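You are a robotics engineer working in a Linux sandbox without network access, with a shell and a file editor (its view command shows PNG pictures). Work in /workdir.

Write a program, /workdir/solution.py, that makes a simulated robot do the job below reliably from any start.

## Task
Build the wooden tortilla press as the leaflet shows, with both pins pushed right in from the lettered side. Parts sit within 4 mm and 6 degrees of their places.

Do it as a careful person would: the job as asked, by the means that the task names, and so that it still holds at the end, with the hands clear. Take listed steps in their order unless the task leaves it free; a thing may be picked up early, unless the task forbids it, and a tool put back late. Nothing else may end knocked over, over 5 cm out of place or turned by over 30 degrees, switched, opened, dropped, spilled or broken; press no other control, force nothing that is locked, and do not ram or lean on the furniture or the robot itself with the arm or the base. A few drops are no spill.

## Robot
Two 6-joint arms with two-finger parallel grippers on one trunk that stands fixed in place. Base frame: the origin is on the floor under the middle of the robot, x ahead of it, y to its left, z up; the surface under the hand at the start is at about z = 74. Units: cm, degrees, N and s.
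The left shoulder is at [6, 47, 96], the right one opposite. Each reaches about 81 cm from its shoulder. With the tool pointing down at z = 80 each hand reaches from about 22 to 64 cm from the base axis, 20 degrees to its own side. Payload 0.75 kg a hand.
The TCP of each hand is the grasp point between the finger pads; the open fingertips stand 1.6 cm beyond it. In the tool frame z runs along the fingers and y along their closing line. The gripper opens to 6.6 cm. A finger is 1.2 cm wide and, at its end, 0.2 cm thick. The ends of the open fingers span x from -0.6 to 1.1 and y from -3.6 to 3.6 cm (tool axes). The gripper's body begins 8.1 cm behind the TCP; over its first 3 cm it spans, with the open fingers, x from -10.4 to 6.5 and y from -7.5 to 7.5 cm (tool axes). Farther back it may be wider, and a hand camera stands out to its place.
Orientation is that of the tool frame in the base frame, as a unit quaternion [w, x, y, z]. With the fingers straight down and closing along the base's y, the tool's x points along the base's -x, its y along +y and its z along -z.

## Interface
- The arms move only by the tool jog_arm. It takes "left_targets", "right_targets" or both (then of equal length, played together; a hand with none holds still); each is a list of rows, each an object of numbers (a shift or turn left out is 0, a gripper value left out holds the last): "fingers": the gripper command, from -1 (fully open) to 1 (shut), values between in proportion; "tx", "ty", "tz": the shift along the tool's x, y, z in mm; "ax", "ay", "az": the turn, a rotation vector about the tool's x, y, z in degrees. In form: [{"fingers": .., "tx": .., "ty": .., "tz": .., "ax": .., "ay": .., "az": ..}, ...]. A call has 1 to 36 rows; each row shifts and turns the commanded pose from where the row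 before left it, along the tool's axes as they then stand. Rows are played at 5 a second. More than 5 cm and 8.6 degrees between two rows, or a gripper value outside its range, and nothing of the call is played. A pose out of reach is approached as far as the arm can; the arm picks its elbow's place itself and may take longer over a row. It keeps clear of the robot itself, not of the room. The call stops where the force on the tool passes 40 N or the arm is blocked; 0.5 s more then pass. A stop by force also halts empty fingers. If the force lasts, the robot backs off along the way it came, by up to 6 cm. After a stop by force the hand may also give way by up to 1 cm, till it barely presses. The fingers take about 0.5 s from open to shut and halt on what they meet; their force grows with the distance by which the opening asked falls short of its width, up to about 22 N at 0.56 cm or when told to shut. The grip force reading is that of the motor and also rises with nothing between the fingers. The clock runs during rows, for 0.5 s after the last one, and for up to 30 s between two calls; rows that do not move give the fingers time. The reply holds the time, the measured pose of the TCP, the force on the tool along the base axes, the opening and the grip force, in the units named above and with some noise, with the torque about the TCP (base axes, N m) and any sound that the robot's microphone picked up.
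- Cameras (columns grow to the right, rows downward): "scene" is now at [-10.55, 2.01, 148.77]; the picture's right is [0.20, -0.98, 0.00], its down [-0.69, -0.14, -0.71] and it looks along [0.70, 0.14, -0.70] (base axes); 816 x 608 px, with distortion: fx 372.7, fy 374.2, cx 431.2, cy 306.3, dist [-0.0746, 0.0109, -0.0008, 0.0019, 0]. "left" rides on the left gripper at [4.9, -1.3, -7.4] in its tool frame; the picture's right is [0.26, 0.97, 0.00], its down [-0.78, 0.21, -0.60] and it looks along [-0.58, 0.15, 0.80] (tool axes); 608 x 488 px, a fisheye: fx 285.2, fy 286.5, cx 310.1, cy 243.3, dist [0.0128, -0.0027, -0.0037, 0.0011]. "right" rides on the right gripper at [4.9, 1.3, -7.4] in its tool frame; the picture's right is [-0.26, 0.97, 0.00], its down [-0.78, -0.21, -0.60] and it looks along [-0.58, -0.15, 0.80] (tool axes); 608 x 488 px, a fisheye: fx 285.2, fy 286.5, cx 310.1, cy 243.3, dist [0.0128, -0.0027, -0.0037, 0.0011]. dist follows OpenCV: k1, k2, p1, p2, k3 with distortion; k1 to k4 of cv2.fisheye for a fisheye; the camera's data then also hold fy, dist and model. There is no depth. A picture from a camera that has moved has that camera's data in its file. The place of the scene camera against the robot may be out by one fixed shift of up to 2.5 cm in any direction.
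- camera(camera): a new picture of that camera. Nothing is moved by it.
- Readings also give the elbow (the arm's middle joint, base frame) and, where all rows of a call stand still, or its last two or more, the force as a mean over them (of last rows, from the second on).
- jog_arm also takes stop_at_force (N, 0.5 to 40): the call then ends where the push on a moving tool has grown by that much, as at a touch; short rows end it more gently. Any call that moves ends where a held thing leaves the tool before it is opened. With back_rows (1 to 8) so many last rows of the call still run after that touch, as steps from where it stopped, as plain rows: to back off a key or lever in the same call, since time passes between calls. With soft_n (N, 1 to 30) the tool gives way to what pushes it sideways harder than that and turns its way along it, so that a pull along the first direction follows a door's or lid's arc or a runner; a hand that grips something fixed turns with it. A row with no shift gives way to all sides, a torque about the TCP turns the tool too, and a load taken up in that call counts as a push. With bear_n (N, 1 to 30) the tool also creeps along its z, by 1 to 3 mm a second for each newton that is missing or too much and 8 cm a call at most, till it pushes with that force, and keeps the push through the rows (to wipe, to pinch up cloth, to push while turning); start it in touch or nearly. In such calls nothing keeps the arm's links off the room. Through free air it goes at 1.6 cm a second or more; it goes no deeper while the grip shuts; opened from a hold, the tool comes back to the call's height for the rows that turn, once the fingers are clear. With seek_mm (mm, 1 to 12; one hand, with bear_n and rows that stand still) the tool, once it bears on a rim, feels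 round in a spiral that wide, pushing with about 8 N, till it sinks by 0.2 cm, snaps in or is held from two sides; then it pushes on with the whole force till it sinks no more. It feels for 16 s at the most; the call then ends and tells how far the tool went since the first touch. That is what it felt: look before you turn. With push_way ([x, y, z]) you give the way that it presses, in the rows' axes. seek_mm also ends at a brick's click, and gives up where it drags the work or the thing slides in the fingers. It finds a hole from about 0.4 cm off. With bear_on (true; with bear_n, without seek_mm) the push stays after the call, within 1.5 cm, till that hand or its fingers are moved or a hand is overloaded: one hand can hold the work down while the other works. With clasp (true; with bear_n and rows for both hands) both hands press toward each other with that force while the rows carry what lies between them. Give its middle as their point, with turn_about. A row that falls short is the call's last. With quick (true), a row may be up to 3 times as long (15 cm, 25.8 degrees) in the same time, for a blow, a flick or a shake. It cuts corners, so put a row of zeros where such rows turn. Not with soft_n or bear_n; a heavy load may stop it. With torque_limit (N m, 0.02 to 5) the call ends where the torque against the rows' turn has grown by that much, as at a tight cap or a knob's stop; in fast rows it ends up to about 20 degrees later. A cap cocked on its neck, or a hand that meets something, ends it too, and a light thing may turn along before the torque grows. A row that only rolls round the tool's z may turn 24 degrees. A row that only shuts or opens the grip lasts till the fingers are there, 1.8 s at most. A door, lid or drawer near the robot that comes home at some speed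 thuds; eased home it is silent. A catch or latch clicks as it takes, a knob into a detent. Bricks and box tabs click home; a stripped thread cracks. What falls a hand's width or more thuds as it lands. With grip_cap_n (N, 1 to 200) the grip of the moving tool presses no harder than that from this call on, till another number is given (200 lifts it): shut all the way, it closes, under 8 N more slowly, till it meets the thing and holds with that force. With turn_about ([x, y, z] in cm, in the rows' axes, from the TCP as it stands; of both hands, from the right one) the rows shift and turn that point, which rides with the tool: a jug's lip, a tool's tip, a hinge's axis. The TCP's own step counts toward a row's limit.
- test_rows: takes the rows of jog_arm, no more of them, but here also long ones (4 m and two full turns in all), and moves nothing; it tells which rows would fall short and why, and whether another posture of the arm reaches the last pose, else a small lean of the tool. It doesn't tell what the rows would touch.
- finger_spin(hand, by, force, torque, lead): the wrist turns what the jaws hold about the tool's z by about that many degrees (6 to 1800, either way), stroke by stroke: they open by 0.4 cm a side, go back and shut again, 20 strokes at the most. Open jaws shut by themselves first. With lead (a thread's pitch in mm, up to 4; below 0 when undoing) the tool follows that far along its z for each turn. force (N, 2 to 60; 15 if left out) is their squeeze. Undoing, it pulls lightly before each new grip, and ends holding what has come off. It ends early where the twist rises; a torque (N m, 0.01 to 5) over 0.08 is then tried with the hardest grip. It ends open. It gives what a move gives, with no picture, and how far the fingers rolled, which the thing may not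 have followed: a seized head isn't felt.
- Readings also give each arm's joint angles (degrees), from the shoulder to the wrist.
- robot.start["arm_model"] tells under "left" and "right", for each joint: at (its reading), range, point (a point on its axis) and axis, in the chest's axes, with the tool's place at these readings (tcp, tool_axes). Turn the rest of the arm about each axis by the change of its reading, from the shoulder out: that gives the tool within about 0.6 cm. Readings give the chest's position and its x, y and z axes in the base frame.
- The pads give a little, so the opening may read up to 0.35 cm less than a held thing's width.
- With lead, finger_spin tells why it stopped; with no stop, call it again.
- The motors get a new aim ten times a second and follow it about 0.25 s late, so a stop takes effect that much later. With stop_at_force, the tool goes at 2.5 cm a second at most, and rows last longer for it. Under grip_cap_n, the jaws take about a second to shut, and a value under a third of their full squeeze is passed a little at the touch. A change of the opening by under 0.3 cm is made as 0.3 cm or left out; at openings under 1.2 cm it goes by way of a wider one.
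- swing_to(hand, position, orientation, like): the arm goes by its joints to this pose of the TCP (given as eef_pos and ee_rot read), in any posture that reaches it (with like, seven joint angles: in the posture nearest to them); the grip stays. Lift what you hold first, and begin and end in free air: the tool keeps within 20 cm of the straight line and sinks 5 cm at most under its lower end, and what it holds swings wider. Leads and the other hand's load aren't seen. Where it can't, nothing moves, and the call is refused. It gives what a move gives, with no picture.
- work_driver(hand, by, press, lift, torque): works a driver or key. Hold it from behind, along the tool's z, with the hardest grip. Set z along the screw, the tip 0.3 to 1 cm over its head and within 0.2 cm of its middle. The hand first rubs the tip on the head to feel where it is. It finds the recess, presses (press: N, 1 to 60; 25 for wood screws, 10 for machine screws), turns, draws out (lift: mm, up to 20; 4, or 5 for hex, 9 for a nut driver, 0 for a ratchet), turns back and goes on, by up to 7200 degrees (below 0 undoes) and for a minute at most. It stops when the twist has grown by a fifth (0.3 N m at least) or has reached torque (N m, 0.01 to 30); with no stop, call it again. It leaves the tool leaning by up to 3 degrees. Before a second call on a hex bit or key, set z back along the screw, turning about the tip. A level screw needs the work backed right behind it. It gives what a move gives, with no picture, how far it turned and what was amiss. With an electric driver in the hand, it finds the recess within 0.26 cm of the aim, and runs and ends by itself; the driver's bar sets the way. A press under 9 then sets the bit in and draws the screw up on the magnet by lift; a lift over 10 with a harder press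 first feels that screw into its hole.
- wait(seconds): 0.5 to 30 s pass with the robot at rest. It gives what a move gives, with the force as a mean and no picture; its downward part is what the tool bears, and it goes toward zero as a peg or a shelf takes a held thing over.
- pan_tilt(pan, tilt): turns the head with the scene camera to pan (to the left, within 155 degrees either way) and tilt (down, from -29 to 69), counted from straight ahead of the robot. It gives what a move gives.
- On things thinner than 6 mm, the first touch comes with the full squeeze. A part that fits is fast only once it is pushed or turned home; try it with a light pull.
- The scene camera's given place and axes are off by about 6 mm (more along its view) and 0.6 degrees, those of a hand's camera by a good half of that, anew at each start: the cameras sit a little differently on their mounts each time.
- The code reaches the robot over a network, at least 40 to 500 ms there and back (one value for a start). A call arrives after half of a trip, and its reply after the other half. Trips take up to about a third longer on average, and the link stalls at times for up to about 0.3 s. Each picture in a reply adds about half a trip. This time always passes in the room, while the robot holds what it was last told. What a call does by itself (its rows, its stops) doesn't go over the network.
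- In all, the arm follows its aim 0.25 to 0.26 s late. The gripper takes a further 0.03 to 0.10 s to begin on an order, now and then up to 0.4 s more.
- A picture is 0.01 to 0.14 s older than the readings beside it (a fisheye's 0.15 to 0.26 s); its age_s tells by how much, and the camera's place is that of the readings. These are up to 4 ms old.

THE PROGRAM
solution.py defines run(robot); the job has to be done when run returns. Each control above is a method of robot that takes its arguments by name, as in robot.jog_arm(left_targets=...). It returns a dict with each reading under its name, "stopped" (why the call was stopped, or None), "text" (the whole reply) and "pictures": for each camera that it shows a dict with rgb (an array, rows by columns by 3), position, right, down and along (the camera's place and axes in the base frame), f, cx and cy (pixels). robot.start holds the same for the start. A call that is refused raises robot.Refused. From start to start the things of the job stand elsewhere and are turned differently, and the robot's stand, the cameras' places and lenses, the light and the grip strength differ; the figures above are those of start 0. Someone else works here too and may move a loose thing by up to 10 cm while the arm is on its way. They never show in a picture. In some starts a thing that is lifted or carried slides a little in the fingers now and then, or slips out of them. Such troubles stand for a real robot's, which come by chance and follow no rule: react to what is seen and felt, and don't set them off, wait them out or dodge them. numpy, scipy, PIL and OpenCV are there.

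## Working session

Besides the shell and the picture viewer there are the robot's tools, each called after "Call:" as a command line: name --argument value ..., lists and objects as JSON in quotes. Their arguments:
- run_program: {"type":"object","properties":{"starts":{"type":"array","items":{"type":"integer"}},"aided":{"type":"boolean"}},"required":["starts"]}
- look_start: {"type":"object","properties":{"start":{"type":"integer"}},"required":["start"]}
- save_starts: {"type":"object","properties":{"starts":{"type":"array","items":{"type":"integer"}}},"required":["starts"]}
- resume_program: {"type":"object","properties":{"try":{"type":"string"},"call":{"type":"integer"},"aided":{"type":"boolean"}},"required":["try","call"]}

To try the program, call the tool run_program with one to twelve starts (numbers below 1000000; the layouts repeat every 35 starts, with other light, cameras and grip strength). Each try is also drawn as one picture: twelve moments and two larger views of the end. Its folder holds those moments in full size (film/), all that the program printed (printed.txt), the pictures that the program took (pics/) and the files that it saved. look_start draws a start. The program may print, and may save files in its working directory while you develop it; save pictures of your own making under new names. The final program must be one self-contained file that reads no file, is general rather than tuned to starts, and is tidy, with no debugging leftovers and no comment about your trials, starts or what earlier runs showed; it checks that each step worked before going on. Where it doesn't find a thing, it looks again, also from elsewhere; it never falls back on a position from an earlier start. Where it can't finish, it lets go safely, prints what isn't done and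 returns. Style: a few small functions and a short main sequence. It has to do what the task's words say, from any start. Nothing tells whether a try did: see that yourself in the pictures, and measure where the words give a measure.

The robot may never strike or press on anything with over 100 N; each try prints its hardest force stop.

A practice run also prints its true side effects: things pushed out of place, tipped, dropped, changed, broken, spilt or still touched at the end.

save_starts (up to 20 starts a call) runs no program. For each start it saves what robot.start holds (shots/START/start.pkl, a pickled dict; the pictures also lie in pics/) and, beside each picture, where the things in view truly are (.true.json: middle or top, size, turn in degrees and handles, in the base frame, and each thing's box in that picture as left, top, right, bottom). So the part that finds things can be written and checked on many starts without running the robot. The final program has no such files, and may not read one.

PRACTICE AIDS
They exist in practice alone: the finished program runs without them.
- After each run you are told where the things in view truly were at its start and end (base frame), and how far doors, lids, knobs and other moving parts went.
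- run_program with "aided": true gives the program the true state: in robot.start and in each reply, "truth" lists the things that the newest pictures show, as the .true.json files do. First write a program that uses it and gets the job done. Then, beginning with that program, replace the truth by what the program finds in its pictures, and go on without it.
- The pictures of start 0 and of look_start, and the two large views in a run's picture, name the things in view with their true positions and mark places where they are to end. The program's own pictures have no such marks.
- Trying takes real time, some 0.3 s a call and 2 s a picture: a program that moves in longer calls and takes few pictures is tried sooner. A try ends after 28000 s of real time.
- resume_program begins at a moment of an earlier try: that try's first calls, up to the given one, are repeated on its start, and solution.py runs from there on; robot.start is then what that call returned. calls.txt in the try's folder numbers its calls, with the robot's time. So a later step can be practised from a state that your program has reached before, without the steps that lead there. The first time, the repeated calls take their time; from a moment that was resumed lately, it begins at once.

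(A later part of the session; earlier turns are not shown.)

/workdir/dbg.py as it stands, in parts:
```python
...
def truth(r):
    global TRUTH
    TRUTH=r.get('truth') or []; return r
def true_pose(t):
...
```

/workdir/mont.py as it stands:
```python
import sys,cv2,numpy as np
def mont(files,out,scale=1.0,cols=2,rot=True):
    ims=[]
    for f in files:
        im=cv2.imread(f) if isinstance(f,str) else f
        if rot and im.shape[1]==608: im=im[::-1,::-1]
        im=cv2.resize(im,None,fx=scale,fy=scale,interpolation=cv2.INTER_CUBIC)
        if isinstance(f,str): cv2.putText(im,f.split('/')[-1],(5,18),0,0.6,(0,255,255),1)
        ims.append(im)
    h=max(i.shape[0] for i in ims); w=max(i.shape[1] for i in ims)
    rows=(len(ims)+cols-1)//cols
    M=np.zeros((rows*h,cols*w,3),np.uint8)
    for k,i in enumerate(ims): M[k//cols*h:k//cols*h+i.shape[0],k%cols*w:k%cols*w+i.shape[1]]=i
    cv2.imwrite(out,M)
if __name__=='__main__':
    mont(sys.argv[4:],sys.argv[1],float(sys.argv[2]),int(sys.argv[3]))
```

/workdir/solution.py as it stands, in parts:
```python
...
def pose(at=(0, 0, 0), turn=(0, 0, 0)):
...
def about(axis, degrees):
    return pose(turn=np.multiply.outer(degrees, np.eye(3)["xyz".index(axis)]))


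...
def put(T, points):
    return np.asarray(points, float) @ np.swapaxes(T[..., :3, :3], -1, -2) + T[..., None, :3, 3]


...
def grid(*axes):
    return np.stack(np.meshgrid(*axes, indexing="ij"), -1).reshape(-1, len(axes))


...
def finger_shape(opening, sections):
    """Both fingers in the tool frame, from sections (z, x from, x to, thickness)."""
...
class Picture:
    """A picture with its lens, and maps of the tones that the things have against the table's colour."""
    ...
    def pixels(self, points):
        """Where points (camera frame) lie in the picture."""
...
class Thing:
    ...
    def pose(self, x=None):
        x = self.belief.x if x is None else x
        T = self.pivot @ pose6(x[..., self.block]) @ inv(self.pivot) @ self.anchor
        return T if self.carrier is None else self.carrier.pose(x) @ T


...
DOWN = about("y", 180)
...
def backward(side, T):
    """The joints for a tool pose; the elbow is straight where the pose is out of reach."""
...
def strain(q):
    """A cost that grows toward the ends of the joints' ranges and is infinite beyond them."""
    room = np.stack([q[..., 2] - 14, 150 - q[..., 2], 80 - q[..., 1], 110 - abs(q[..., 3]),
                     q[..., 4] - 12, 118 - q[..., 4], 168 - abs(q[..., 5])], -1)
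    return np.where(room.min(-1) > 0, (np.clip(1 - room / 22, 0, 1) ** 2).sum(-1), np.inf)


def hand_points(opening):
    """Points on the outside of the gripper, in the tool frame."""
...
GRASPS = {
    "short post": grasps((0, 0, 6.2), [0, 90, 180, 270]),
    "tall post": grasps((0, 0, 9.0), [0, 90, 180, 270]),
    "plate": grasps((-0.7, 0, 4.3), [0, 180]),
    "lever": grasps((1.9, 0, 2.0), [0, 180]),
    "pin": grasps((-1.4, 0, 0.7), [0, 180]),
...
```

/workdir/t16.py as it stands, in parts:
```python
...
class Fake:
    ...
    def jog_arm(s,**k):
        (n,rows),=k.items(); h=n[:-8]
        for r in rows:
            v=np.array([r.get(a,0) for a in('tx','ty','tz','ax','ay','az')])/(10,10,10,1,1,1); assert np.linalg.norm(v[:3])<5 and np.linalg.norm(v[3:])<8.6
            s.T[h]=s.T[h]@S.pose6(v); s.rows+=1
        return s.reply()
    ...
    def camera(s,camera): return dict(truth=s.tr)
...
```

View /workdir/v/a.png

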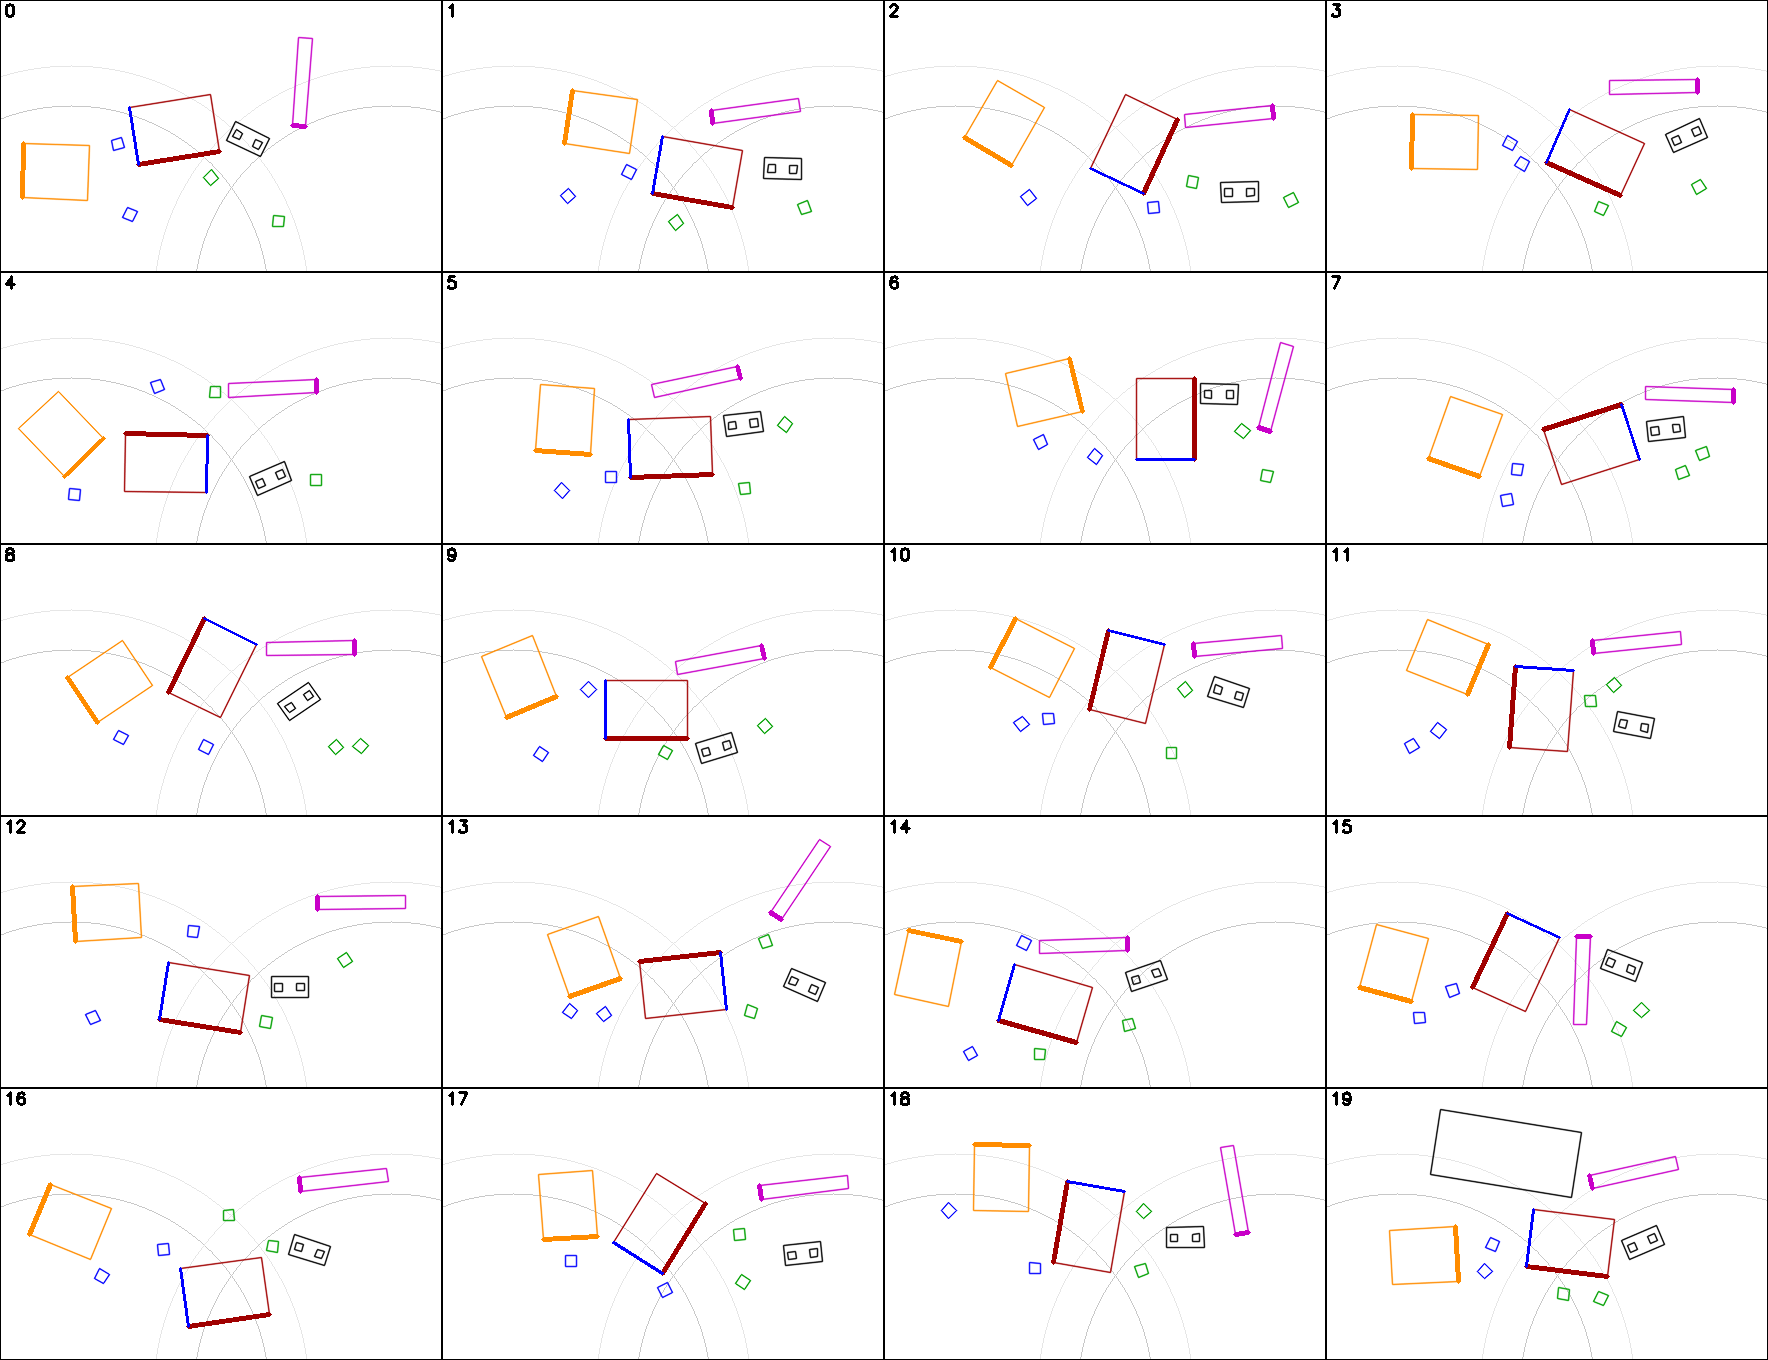

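View /workdir/v/b.png

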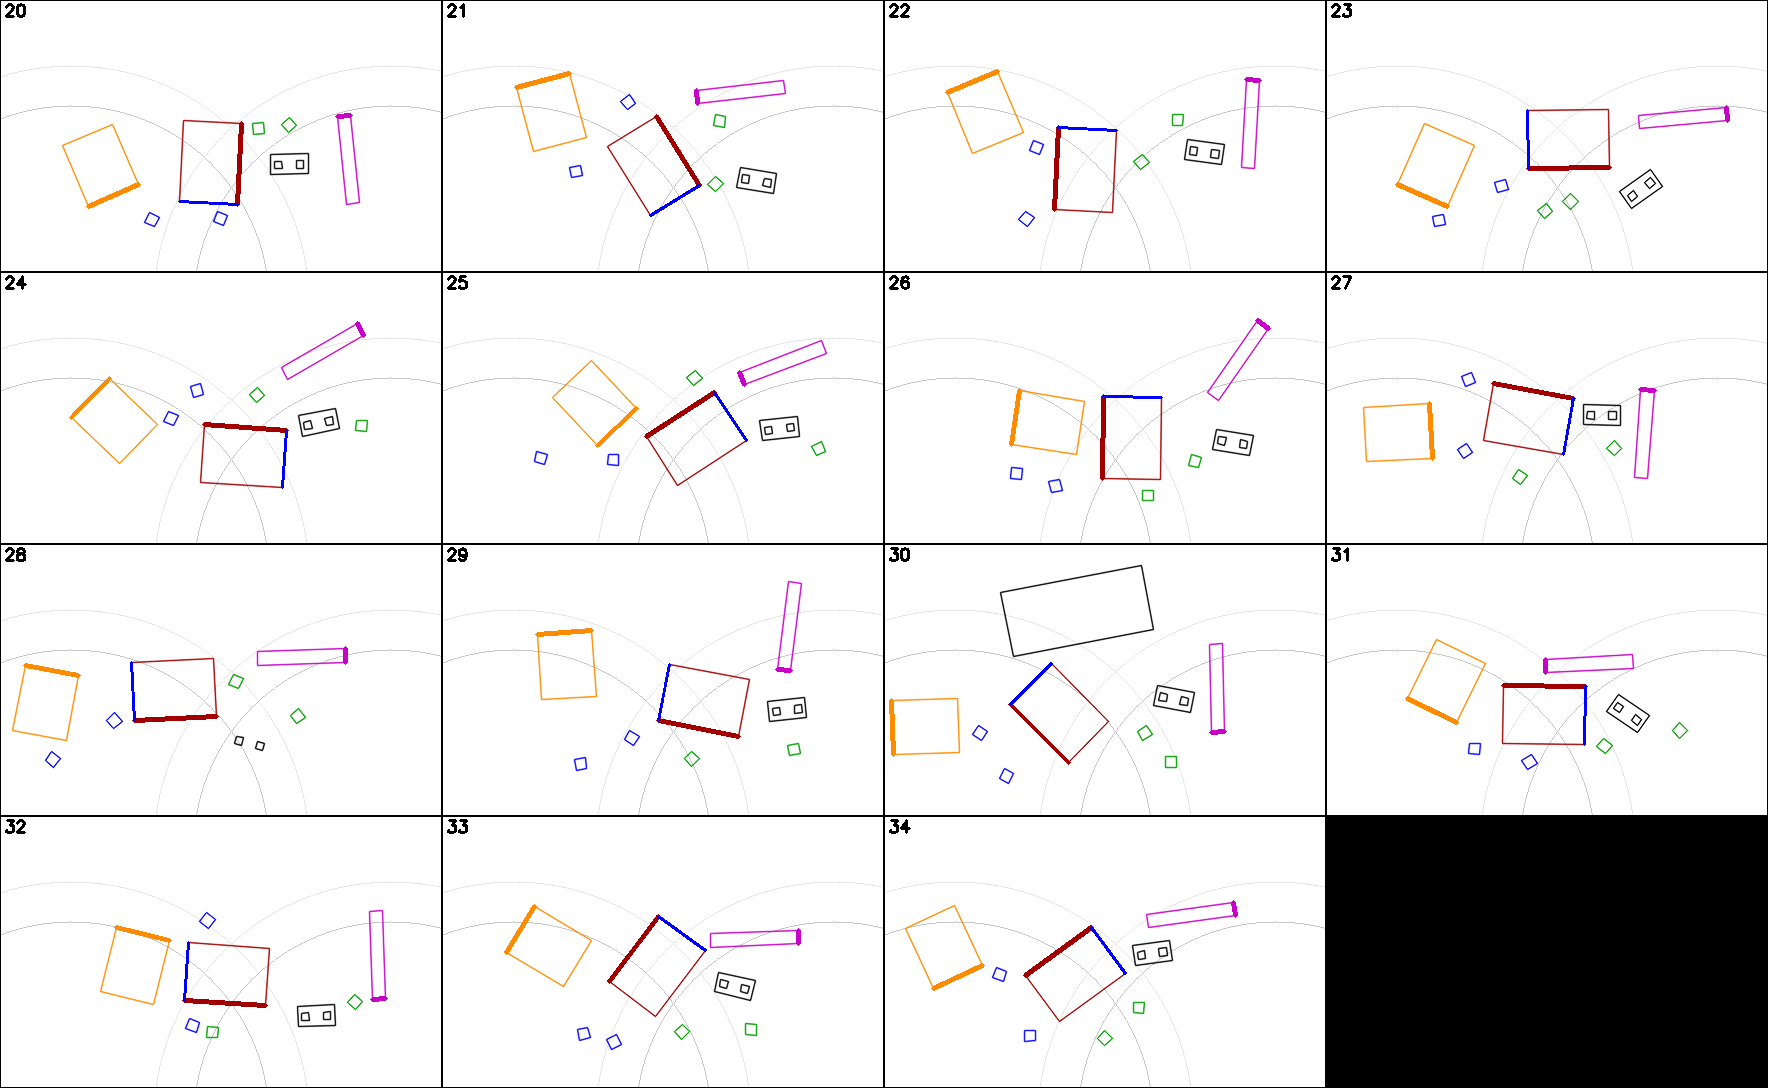

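View /workdir/v/m.png

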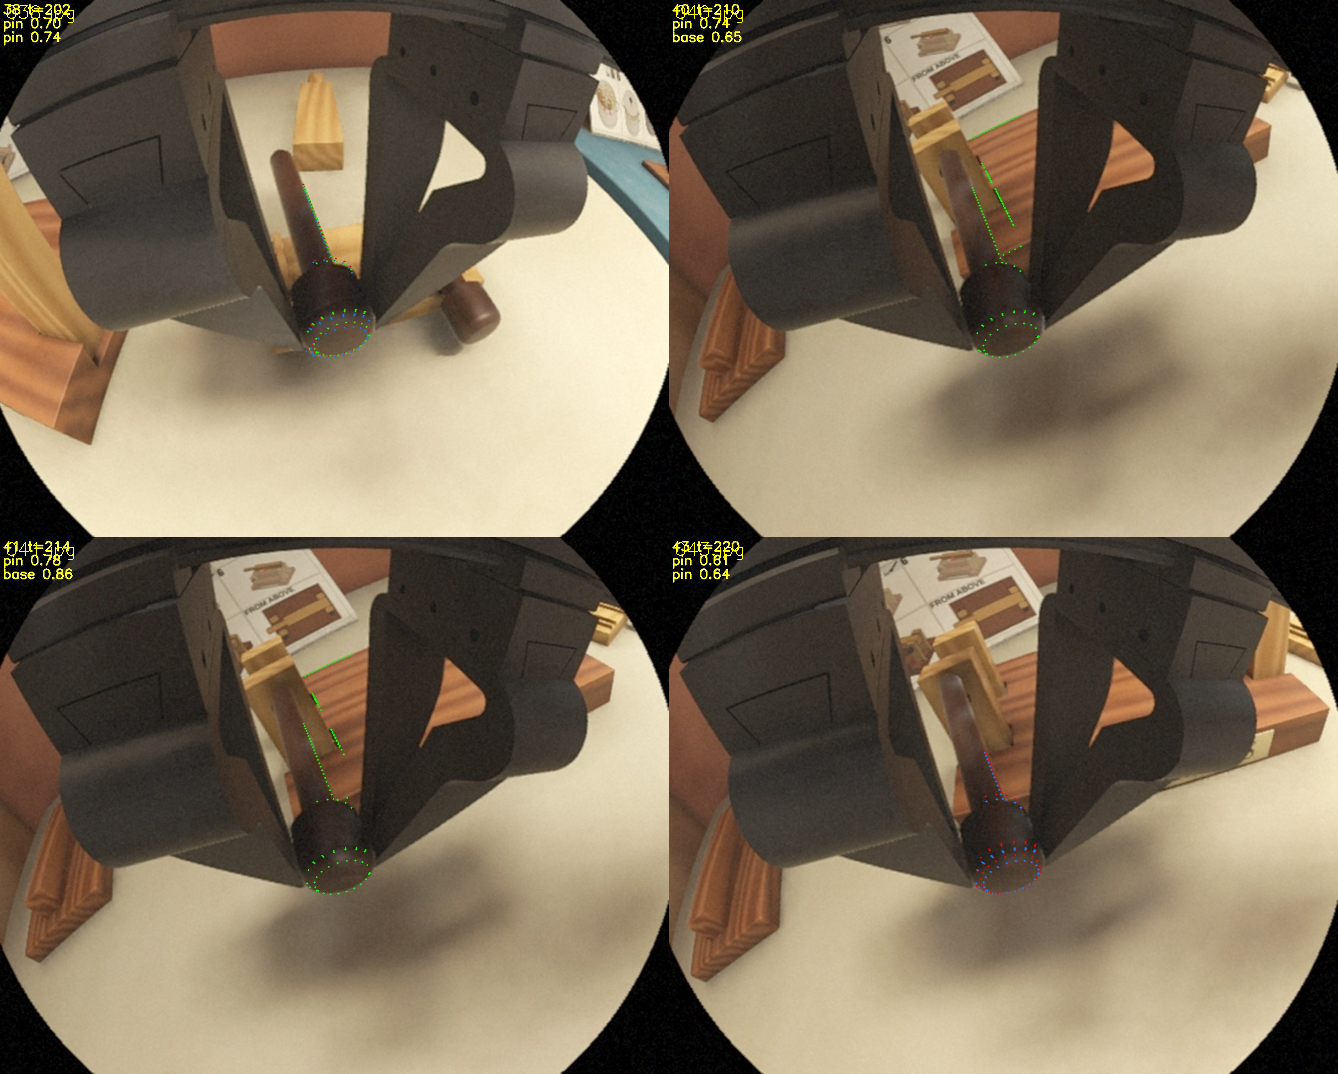

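```bash
cd /workdir; cat > t18.py <<'E'
import solution as S, dbg, lib0, numpy as np
dbg.S=S
def G(centres,yaws,leans,tilts=(0,)):
    c,yaw,lean,tilt=S.grid(range(len(centres)),yaws,leans,tilts).T
    return S.pose(np.array(centres,float)[c.astype(int)])@S.about('x',tilt)@S.about('z',yaw)@S.about('y',lean)@S.DOWN@S.pose((-.4,0,0))
def best(T,g):
    P=T@g; ok=S.put(P,S.hand_points(5))[...,2].min(-1)>74.1; out=[]
    for s in(1,-1):
        q=S.backward(s,P); q2=q.copy(); q2[:,2]=60
        w=P[:,:3,3]-20*P[:,:3,2]-(6,47*s,96); r=np.linalg.norm(w,axis=1)
        out.append(np.where(ok&np.isfinite(S.strain(q2)),r,99).min())
    return min(out)
L=np.arange(-60,61,5)
for n in range(35):
    d={}
    for t in lib0.truth(n):
        k,T=dbg.true_pose(t); d.setdefault(k,[]).append(T)
    lv,pl,b=d['lever'][0],d['plate'][0],d['base'][0]
    along=[(x,0,1.9) for x in(-12,-10,-8,-4,0,4,8,11.5)]
    print(n,'lever com %.0f any %.0f tilt12 %.0f yaw15 %.0f yaw30 %.0f handle %.0f'%(best(lv,G([(1.9,0,2)],[0,180],L)),best(lv,G(along,[0,180],L)),best(lv,G([(x,0,2.3) for x,_,_ in along],[0,180],L,(-12,12))),best(lv,G(along,[-15,15,165,195],L)),best(lv,G(along,[-30,30,150,210],L)),best(lv,G([(x,0,2.) for x in(-12,-8)],[0,180],L,(-25,-15,15,25)))),
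      '| plate com %.0f any %.0f yaw20 %.0f'%(best(pl,G([(-.7,0,4.3)],[0,180],L)),best(pl,G([(x,0,4.3) for x in(-10,-5,0,4.5)],[0,180],L)),best(pl,G([(x,0,4.3) for x in(-10,-5,0,4.5)],[20,-20,160,200],L))),
      '| base %.0f'%best(b,G([(x,0,3.2) for x in(-10.5,10.5)],[0,180],np.arange(-30,31,5))),'%.0f'%best(b,G([(x,0,3.0) for x in(-10.5,10.5)],[0,180],np.arange(-45,46,5))),
      '| pins',*['%.0f'%best(p,S.GRASPS['pin'][21*0+8:21*0+15]) for p in d['pin']],'| posts %.0f'%max(best(p,S.GRASPS['short post']) for p in d['short post']+d['tall post']))
E
python3 t18.py
```

```text
0 lever com 54 any 47 tilt12 46 yaw15 47 yaw30 49 handle 99 | plate com 38 any 38 yaw20 33 | base 49 48 | pins 99 58 | posts 44
1 lever com 99 any 59 tilt12 55 yaw15 56 yaw30 52 handle 99 | plate com 57 any 56 yaw20 51 | base 40 38 | pins 37 34 | posts 40
2 lever com 56 any 56 tilt12 52 yaw15 52 yaw30 48 handle 99 | plate com 42 any 36 yaw20 36 | base 52 49 | pins 28 26 | posts 36
3 lever com 99 any 99 tilt12 99 yaw15 99 yaw30 56 handle 99 | plate com 48 any 48 yaw20 42 | base 40 37 | pins 42 43 | posts 46
4 lever com 99 any 57 tilt12 54 yaw15 53 yaw30 50 handle 99 | plate com 32 any 28 yaw20 26 | base 34 34 | pins 41 37 | posts 57
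5 lever com 99 any 99 tilt12 56 yaw15 55 yaw30 54 handle 99 | plate com 39 any 33 yaw20 30 | base 45 43 | pins 46 43 | posts 35
6 lever com 41 any 34 tilt12 34 yaw15 34 yaw30 37 handle 99 | plate com 51 any 49 yaw20 44 | base 41 39 | pins 50 47 | posts 42
7 lever com 53 any 53 tilt12 49 yaw15 49 yaw30 45 handle 99 | plate com 38 any 31 yaw20 27 | base 48 46 | pins 39 37 | posts 37
8 lever com 99 any 59 tilt12 55 yaw15 55 yaw30 51 handle 99 | plate com 41 any 37 yaw20 33 | base 47 44 | pins 43 43 | posts 37
9 lever com 99 any 99 tilt12 56 yaw15 56 yaw30 52 handle 99 | plate com 39 any 32 yaw20 35 | base 44 43 | pins 41 37 | posts 40
10 lever com 99 any 99 tilt12 56 yaw15 56 yaw30 52 handle 99 | plate com 60 any 60 yaw20 54 | base 54 52 | pins 43 39 | posts 43
11 lever com 99 any 99 tilt12 58 yaw15 99 yaw30 55 handle 99 | plate com 57 any 57 yaw20 52 | base 45 44 | pins 41 36 | posts 46
12 lever com 99 any 99 tilt12 99 yaw15 99 yaw30 56 handle 99 | plate com 99 any 99 yaw20 55 | base 43 42 | pins 45 41 | posts 52
13 lever com 99 any 54 tilt12 52 yaw15 51 yaw30 49 handle 99 | plate com 42 any 39 yaw20 35 | base 47 45 | pins 37 32 | posts 45
14 lever com 56 any 52 tilt12 49 yaw15 48 yaw30 44 handle 99 | plate com 33 any 29 yaw20 31 | base 40 40 | pins 51 48 | posts 44
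15 lever com 49 any 44 tilt12 41 yaw15 40 yaw30 38 handle 99 | plate com 36 any 29 yaw20 28 | base 39 39 | pins 52 46 | posts 31
16 lever com 99 any 99 tilt12 59 yaw15 99 yaw30 56 handle 99 | plate com 46 any 46 yaw20 41 | base 36 34 | pins 46 40 | posts 99
17 lever com 99 any 99 tilt12 56 yaw15 57 yaw30 53 handle 99 | plate com 44 any 37 yaw20 39 | base 45 45 | pins 34 33 | posts 43
18 lever com 48 any 41 tilt12 38 yaw15 38 yaw30 38 handle 99 | plate com 50 any 46 yaw20 45 | base 45 43 | pins 48 44 | posts 51
19 lever com 99 any 99 tilt12 99 yaw15 99 yaw30 99 handle 99 | plate com 39 any 39 yaw20 34 | base 47 45 | pins 41 41 | posts 41
20 lever com 38 any 29 tilt12 24 yaw15 25 yaw30 25 handle 99 | plate com 32 any 26 yaw20 26 | base 45 43 | pins 47 42 | posts 52
21 lever com 99 any 99 tilt12 99 yaw15 99 yaw30 58 handle 99 | plate com 43 any 39 yaw20 41 | base 48 44 | pins 40 35 | posts 54
22 lever com 45 any 34 tilt12 32 yaw15 32 yaw30 33 handle 99 | plate com 43 any 40 yaw20 39 | base 41 40 | pins 45 41 | posts 48
23 lever com 55 any 55 tilt12 51 yaw15 52 yaw30 48 handle 99 | plate com 36 any 29 yaw20 25 | base 54 53 | pins 32 33 | posts 42
24 lever com 99 any 99 tilt12 99 yaw15 99 yaw30 99 handle 99 | plate com 42 any 42 yaw20 36 | base 41 38 | pins 43 41 | posts 55
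25 lever com 99 any 99 tilt12 60 yaw15 99 yaw30 56 handle 99 | plate com 52 any 52 yaw20 47 | base 46 46 | pins 39 38 | posts 56
26 lever com 55 any 49 tilt12 47 yaw15 45 yaw30 44 handle 99 | plate com 49 any 49 yaw20 43 | base 47 46 | pins 36 33 | posts 32
27 lever com 37 any 28 tilt12 30 yaw15 28 yaw30 32 handle 99 | plate com 42 any 42 yaw20 37 | base 53 52 | pins 54 50 | posts 51
28 lever com 58 any 57 tilt12 53 yaw15 53 yaw30 49 handle 99 | plate com 32 any 28 yaw20 29 | base 46 46 | pins 52 46 | posts 53
29 lever com 50 any 43 tilt12 44 yaw15 44 yaw30 45 handle 99 | plate com 42 any 38 yaw20 40 | base 43 41 | pins 36 34 | posts 39
30 lever com 37 any 30 tilt12 30 yaw15 30 yaw30 34 handle 99 | plate com 36 any 36 yaw20 31 | base 49 49 | pins 50 45 | posts 39
31 lever com 99 any 57 tilt12 54 yaw15 53 yaw30 49 handle 99 | plate com 42 any 35 yaw20 32 | base 45 43 | pins 48 42 | posts 38
32 lever com 40 any 32 tilt12 29 yaw15 31 yaw30 28 handle 99 | plate com 39 any 35 yaw20 32 | base 50 47 | pins 34 29 | posts 56
33 lever com 54 any 54 tilt12 50 yaw15 50 yaw30 46 handle 99 | plate com 49 any 49 yaw20 44 | base 42 42 | pins 47 41 | posts 39
34 lever com 99 any 99 tilt12 59 yaw15 99 yaw30 55 handle 99 | plate com 39 any 32 yaw20 34 | base 36 34 | pins 56 52 | posts 40
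```

```bash
cd /workdir; ls runs/010_start29/d/*.pkl runs/010_start1/d/*.pkl; tail -5 runs/010_start1/calls.txt | cut -c1-700; tail -8 runs/010_start1/log.txt | cut -c1-250; ls runs/010_start1/pics | tail -4; ls runs/010_start1/d | tail -3
```

```text
runs/010_start1/d/000_2.pkl
runs/010_start1/d/010_1.pkl
runs/010_start1/d/020_1.pkl
runs/010_start1/d/021_1.pkl
runs/010_start1/d/022_1.pkl
runs/010_start1/d/024_1.pkl
runs/010_start1/d/025_1.pkl
runs/010_start1/d/034_2.pkl
runs/010_start29/d/023_1.pkl
runs/010_start29/d/024_1.pkl
runs/010_start29/d/031_1.pkl
runs/010_start29/d/032_1.pkl
runs/010_start29/d/036_1.pkl
runs/010_start29/d/037_1.pkl
runs/010_start29/d/038_1.pkl
runs/010_start29/d/038_2.pkl
runs/010_start29/d/039_1.pkl
runs/010_start29/d/040_1.pkl
runs/010_start29/d/040_2.pkl
runs/010_start29/d/041_1.pkl
runs/010_start29/d/042_1.pkl
runs/010_start29/d/043_1.pkl
runs/010_start29/d/043_2.pkl
140 267.2 s jog_arm
141 268.6 s jog_arm
142 270.7 s jog_arm
143 271.0 s camera
144 273.1 s jog_arm
 265.9     reach 0.28
 267.2     reach 0.05
 268.6 gripped 3.88 3.90
 270.7       pic 38 plate 0.90 n 156 e [ 0.02 -0.05 -0.    0.07 -0.71 -0.19] sd [0.01 0.01 0.01 0.07 0.12 0.05]
 273.1 STOPPED stopped in row 5 (left hand): the force on the tool passed its limit at 40 N (the readings are from after the stop); the commanded pose is now the measured one [4.9, -1.0, -1.4]
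 273.1 left offsets [ 0.9   0.26 -0.5  -1.33  2.55  3.64] [0.13 0.2  0.34 0.13 0.21 0.22] bias [ 0.1   0.32 -0.21  0.2  -0.17  0.13 -0.05  0.11  0.12  0.3  -0.01  0.12]
 273.1 right offsets [ 1.58  0.07  0.11 -3.95  0.01 -0.46] [0.15 0.22 0.35 0.18 0.24 0.33] bias [-0.08 -0.01  0.01 -0.1   0.2  -0.14 -0.11 -0.06 -0.21  0.02  0.24  0.01]
 273.1 real s 513.96
165_left.json
165_left.png
173_left.json
173_left.png
036.jpg
037.jpg
038.jpg
```

```bash
cd /workdir; cat > t19.py <<'E'
import solution as S, pickle, numpy as np, cv2, json, sys
from mont import mont
np.set_printoptions(precision=2,suppress=True,linewidth=200)
FING=eval(sys.argv[1]) if len(sys.argv)>1 else S.FINGER
def nominal(side):
    M=S.pose((4.9,-1.3*side,-7.4)); M[:3,:3]=S.Rotation.from_matrix(np.c_[(0.26*side,.97,0),(-.78,.21*side,-.6),(-.58,.15*side,.8)]).as_matrix(); return M
ims=[]
d=pickle.load(open('runs/010_start29/d/040_1.pkl','rb')); U=d['others'][0][1]; cases=[(d['data'],U,2.06)]
d=pickle.load(open('runs/010_start29/d/036_1.pkl','rb')); cases.append((d['data'],U,6.6))
d=pickle.load(open('runs/010_start1/d/010_1.pkl','rb')); U=d['others'][0][1]; print(d['others'][0][0])
da=dict(d['data']); da['rgb']=cv2.imread('runs/010_start1/pics/173_left.png')[...,::-1]; cases.append((da,U,3.88))
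cases.append((d['data'],U,abs(d['others'][0][0])))
for data,U,op in cases:
    P=S.Picture(data,np.zeros(3)); im=np.ascontiguousarray((255*(data['rgb'][...,::-1]/255.)**.6).astype(np.uint8)); im=cv2.resize(im,None,fx=1.5,fy=1.5)
    sh=S.finger_shape(op,FING)
    for pc in sh.pieces:
        n=len(pc)//2
        for i in range(n):
            for a,b in((i,(i+1)%n),(n+i,n+(i+1)%n),(i,n+i)):
                px=P.pixels(S.put(U,np.linspace(pc[a],pc[b],30)))*1.5
                cv2.polylines(im,[np.int32(px*8)],False,(0,255,0),1,cv2.LINE_AA,3)
    ims.append(np.ascontiguousarray(im[::-1,::-1]))
mont(ims,'v/m.png',1,2,False)
E
python3 t19.py
```

```text
2.13
```

View /workdir/v/m.png

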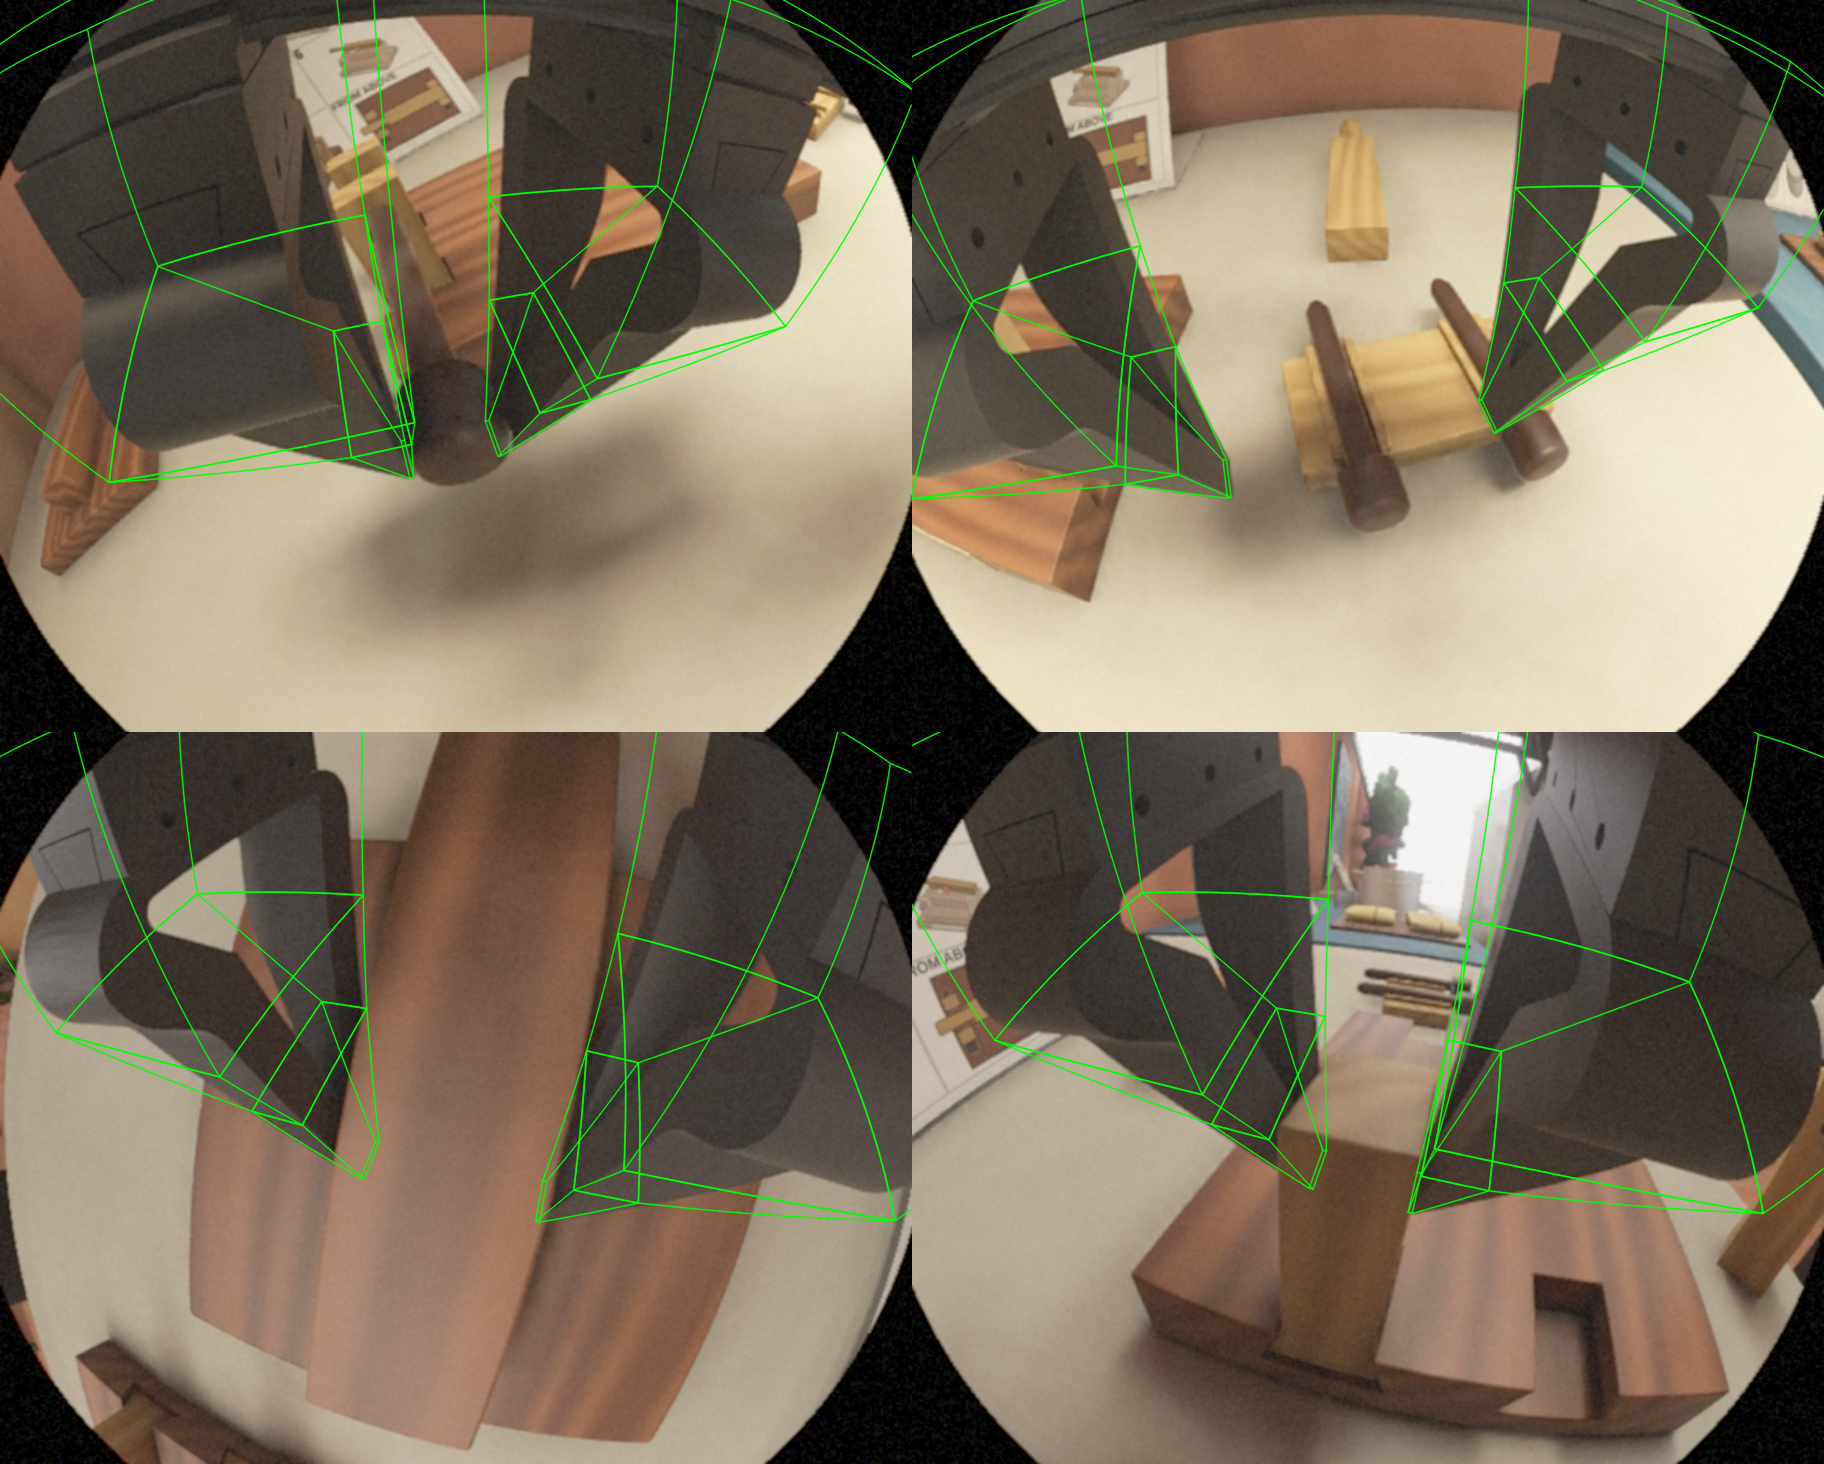

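```bash
cd /workdir; ls runs/010_start1/film; grep choose runs/010_start1/log.txt | cut -c1-200; cat runs/010_start1/pics/173_left.json | tr -d ' \n' | cut -c1-500; python3 - <<'E'
import cv2,glob
f=sorted(glob.glob('/workdir/runs/010_start1/film/*'))
print(f[-3:], cv2.imread(f[-1]).shape)
E
```

```text
00_0s.png
01_11s.png
02_28s.png
03_53s.png
04_78s.png
05_95s.png
06_108s.png
07_137s.png
08_168s.png
09_199s.png
10_235s.png
11_273s.png
  45.4 choose short post 1 0.61 left [37.24 31.31 73.95] [  0.36   0.     6.37   0.   -25.     0.  ] [-9.8   3.15  1.2   0.    0.    0.  ]
  99.1 choose short post 2 0.56 left [44.32 13.27 73.94] [  0.39   0.     6.27   0.   -10.     0.  ] [-9.8  -3.15  1.2   0.    0.    0.  ]
 151.2 choose tall post 1 0.00 right [ 33.86 -39.02  73.95] [ -0.4   0.    9.    0.   -0.  180. ] [9.8  3.15 1.2  0.   0.   0.  ]
 198.9 choose tall post 2 0.00 right [29.4  -0.78 73.96] [ -0.4   0.    9.    0.   -0.  180. ] [ 9.8  -3.15  1.2   0.    0.    0.  ]
 243.3 choose plate 2.68 left [58.93 20.05 73.98] [ -1.01   0.     4.04 -61.56   0.   169.14] [0.  0.  2.8 0.  0.  0. ]
{"position":[60.15,21.23,87.02],"right":[-0.973,-0.1282,0.1924],"down":[-0.1258,0.9918,0.0248],"along":[-0.194,-0.0001,-0.981],"f":285.2,"cx":310.1,"cy":243.3,"fy":286.5,"dist":[0.0128,-0.0027,-0.0037,0.0011],"model":"fisheye","age_s":0.176}
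['/workdir/runs/010_start1/film/09_199s.png', '/workdir/runs/010_start1/film/10_235s.png', '/workdir/runs/010_start1/film/11_273s.png'] (400, 640, 3)
```

View /workdir/runs/010_start1/film/11_273s.png

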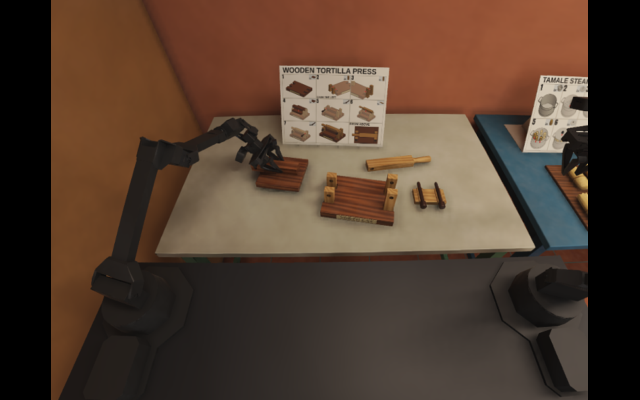

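```bash
cd /workdir; cat > t20.py <<'E'
import solution as S, numpy as np
np.set_printoptions(precision=1,suppress=True,linewidth=200)
M=S.pose((4.9,-1.3,-7.4)); M[:3,:3]=S.Rotation.from_matrix(np.c_[(0.26,.97,0),(-.78,.21,-.6),(-.58,.15,.8)]).as_matrix()
C=S.pose((60.15,21.23,87.02)); C[:3,:3]=S.Rotation.from_matrix(np.c_[[-0.973,-0.1282,0.1924],[-0.1258,0.9918,0.0248],[-0.194,-0.0001,-0.981]]).as_matrix()
T=C@np.linalg.inv(M); print(T)
for dz in range(0,16,2): print(dz,S.backward(1,S.pose((0,0,dz))@T))
E
python3 t20.py
```

```text
[[-0.  -1.  -0.1 58.4]
 [-0.8  0.1 -0.6 20.9]
 [ 0.6  0.  -0.8 78.2]
 [ 0.   0.   0.   1. ]]
0 [-14.8  69.5  45.1 -40.4  66.6 -83.8]
2 [-14.8  67.4  45.2 -39.9  68.1 -85.2]
4 [-14.8  65.5  45.  -39.3  69.7 -86.7]
6 [-14.8  63.7  44.4 -38.8  71.5 -88.2]
8 [-14.8  62.1  43.5 -38.3  73.5 -89.9]
10 [-14.8  60.8  42.1 -37.9  75.6 -91.6]
12 [-14.8  59.6  40.4 -37.5  77.9 -93.4]
14 [-14.8  58.8  38.2 -37.1  80.3 -95.3]
```

```bash
cd /workdir; cat > solution.py <<'E'
import numpy as np
from scipy.spatial.transform import Rotation
def run(robot):
    r=robot.start
    def show(tag,r): print(tag,r['left_eef_pos'],r['left_contact_force'],r['left_joint angles'],r['left_gripper_width'],r['stopped'])
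    show('start',r)
    R=Rotation.from_quat(np.roll(r['left_ee_rot'],-1)).as_matrix()
    def up(mm): return dict(zip(('tx','ty','tz'),map(float,R.T@[0,0,mm])))
    for i in range(7):
        r=robot.jog_arm(left_targets=[up(5),up(5),{'tx':0.0},{'tx':0.0}]); show('up',r)
    r=robot.jog_arm(left_targets=[up(10)]*6); show('up 6x10',r)
    r=robot.jog_arm(left_targets=[up(-10)]*6); show('down 6x10',r)
    r=robot.jog_arm(left_targets=[up(8),up(16),up(24),up(16),up(8)]); show('up fast',r)
    r=robot.jog_arm(left_targets=[up(-8),up(-16),up(-24),up(-16),up(-8)]); show('down fast',r)
    robot.camera(camera='left')
E
```

```text
(no output)
```

Call:
resume_program --try "010_start1" --call 141 --aided true

```text
start 1: the program ran to its end; ended at 289 s after 12 calls; force stops 0; side effects: press plate is still touched; picture: runs/011_start1/film.png
truly, at the start (base frame, cm): wooden press base middle [44.5, -7.0, 75.4], turned -100.0 degrees; short wooden post middle [44.5, 13.1, 77.6], turned 62.0 degrees; short wooden post middle [37.5, 31.0, 77.6], turned 41.0 degrees; tall wooden post middle [29.7, -0.7, 79.0], turned -53.0 degrees; tall wooden post middle [34.0, -38.5, 79.0], turned -70.0 degrees; wooden press plate middle [59.4, 21.4, 76.6], turned -98.0 degrees; wooden press lever middle [62.5, -24.1, 75.3], turned 98.0 degrees; wooden pin middle [45.6, -28.8, 76.2], turned -92.0 degrees; wooden pin middle [45.3, -35.2, 76.2], turned -92.0 degrees; pin rest middle [45.6, -32.1, 75.0], turned -92.0 degrees
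truly, at the end (base frame, cm): wooden press base middle [44.6, -7.1, 75.4], turned -100.0 degrees; short wooden post middle [43.2, 3.2, 78.8], turned -100.0 degrees; short wooden post middle [49.5, 2.3, 78.8], turned -100.0 degrees; tall wooden post middle [39.7, -16.3, 80.2], turned -100.0 degrees; tall wooden post middle [45.9, -17.3, 80.2], turned -101.0 degrees; wooden press plate middle [57.7, 22.3, 77.3], turned -99.0 degrees; wooden press lever middle [62.5, -24.1, 75.3], turned 98.0 degrees; wooden pin middle [45.6, -28.8, 76.2], turned -92.0 degrees; wooden pin middle [45.3, -35.2, 76.2], turned -92.0 degrees; tortilla press leaflet middle [83.5, 1.3, 87.3], turned -94.0 degrees; pin rest middle [45.6, -32.1, 75.0], turned -92.0 degrees; husk tamale middle [38.0, -88.8, 76.8], turned -90.0 degrees
start [59.12, 20.39, 77.68] [-1.6, 0.0, 4.0] [15.0, 59.2, 0.0, 55.9, 41.6, 64.1, 81.9] 3.88 None
up [59.07, 20.44, 77.7] [5.3, -2.3, -3.2] [15.0, 59.1, 0.0, 55.9, 41.5, 64.4, 81.7] 3.88 None
up [58.77, 20.63, 77.77] [14.8, -4.1, -8.4] [14.9, 58.9, 0.0, 56.1, 41.1, 65.2, 81.6] 3.88 None
up [58.48, 20.76, 77.99] [14.4, -4.1, -12.0] [14.9, 58.4, 0.0, 56.4, 40.5, 66.0, 83.3] 3.88 None
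up [58.34, 20.81, 78.76] [9.5, -2.2, -12.1] [14.9, 57.6, 0.0, 56.5, 40.2, 66.9, 84.2] 3.88 None
up [58.3, 20.81, 79.74] [3.1, -0.3, -11.1] [14.9, 56.6, 0.0, 56.5, 39.9, 67.8, 85.0] 3.88 None
up [58.3, 20.83, 80.71] [7.2, -2.0, -10.5] [14.9, 55.7, 0.0, 56.4, 39.6, 68.6, 85.8] 3.88 None
up [58.27, 20.82, 81.51] [4.5, -1.2, -10.7] [14.9, 54.9, 0.0, 56.3, 39.3, 69.4, 86.5] 3.88 None
up 6x10 [58.01, 20.89, 84.08] [31.0, -8.4, -20.9] [14.9, 54.4, 0.0, 51.9, 37.7, 76.0, 91.9] 3.88 None
down 6x10 [57.54, 21.2, 78.41] [0.3, 0.8, 0.4] [14.9, 58.0, 0.0, 56.0, 38.8, 69.5, 86.0] 3.88 None
up fast [57.16, 21.32, 81.06] [16.0, -4.3, -17.1] [14.8, 57.6, 0.0, 51.4, 37.0, 77.1, 92.5] 3.88 None
down fast [57.58, 21.26, 78.41] [0.9, 0.3, -1.4] [14.8, 58.2, 0.0, 55.7, 38.6, 69.7, 86.4] 3.88 None
```

```bash
cd /workdir; cat > solution.py <<'E'
import numpy as np
from scipy.spatial.transform import Rotation
def run(robot):
    r=robot.start
    def show(tag,r): print(tag,'%.1f'%r['time'],np.round(r['left_eef_pos'],1),r['left_contact_force'],np.array(r['left_joint angles'])[[1,3,5]],r['stopped'] or '')
    R=Rotation.from_quat(np.roll(r['left_ee_rot'],-1)).as_matrix()
    def mv(mm,rad=0): return dict(zip(('tx','ty','tz'),map(float,R.T@[.9*rad,-.44*rad,mm])))
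    r=robot.jog_arm(left_targets=[mv(10)]*7); show('up 7x10',r)
    for i in range(3): show('wait',robot.wait(seconds=2))
    r=robot.jog_arm(left_targets=[mv(3)]*15); show('up 15x3',r)
    show('wait',robot.wait(seconds=2))
    r=robot.jog_arm(left_targets=[mv(0,-10)]*5); show('in 5',r)
    r=robot.jog_arm(left_targets=[mv(10)]*5); show('up 5x10',r)
    show('wait',robot.wait(seconds=2))
    r=robot.jog_arm(left_targets=[mv(-10)]*5); show('down 5x10',r)
    r=robot.jog_arm(left_targets=[mv(0,-10)]*6); show('in 6',r)
    r=robot.jog_arm(left_targets=[mv(20)]*4); show('up 4x20',r)
    for i in range(3):
        r=robot.jog_arm(left_targets=[mv(0,10)]*5); show('out 5',r)
    r=robot.jog_arm(left_targets=[mv(-10)]*3); show('down 3',r)
    r=robot.jog_arm(left_targets=[mv(2)]*20); show('up 20x2',r)
    show('wait',robot.wait(seconds=2))
E
```

```text
(no output)
```

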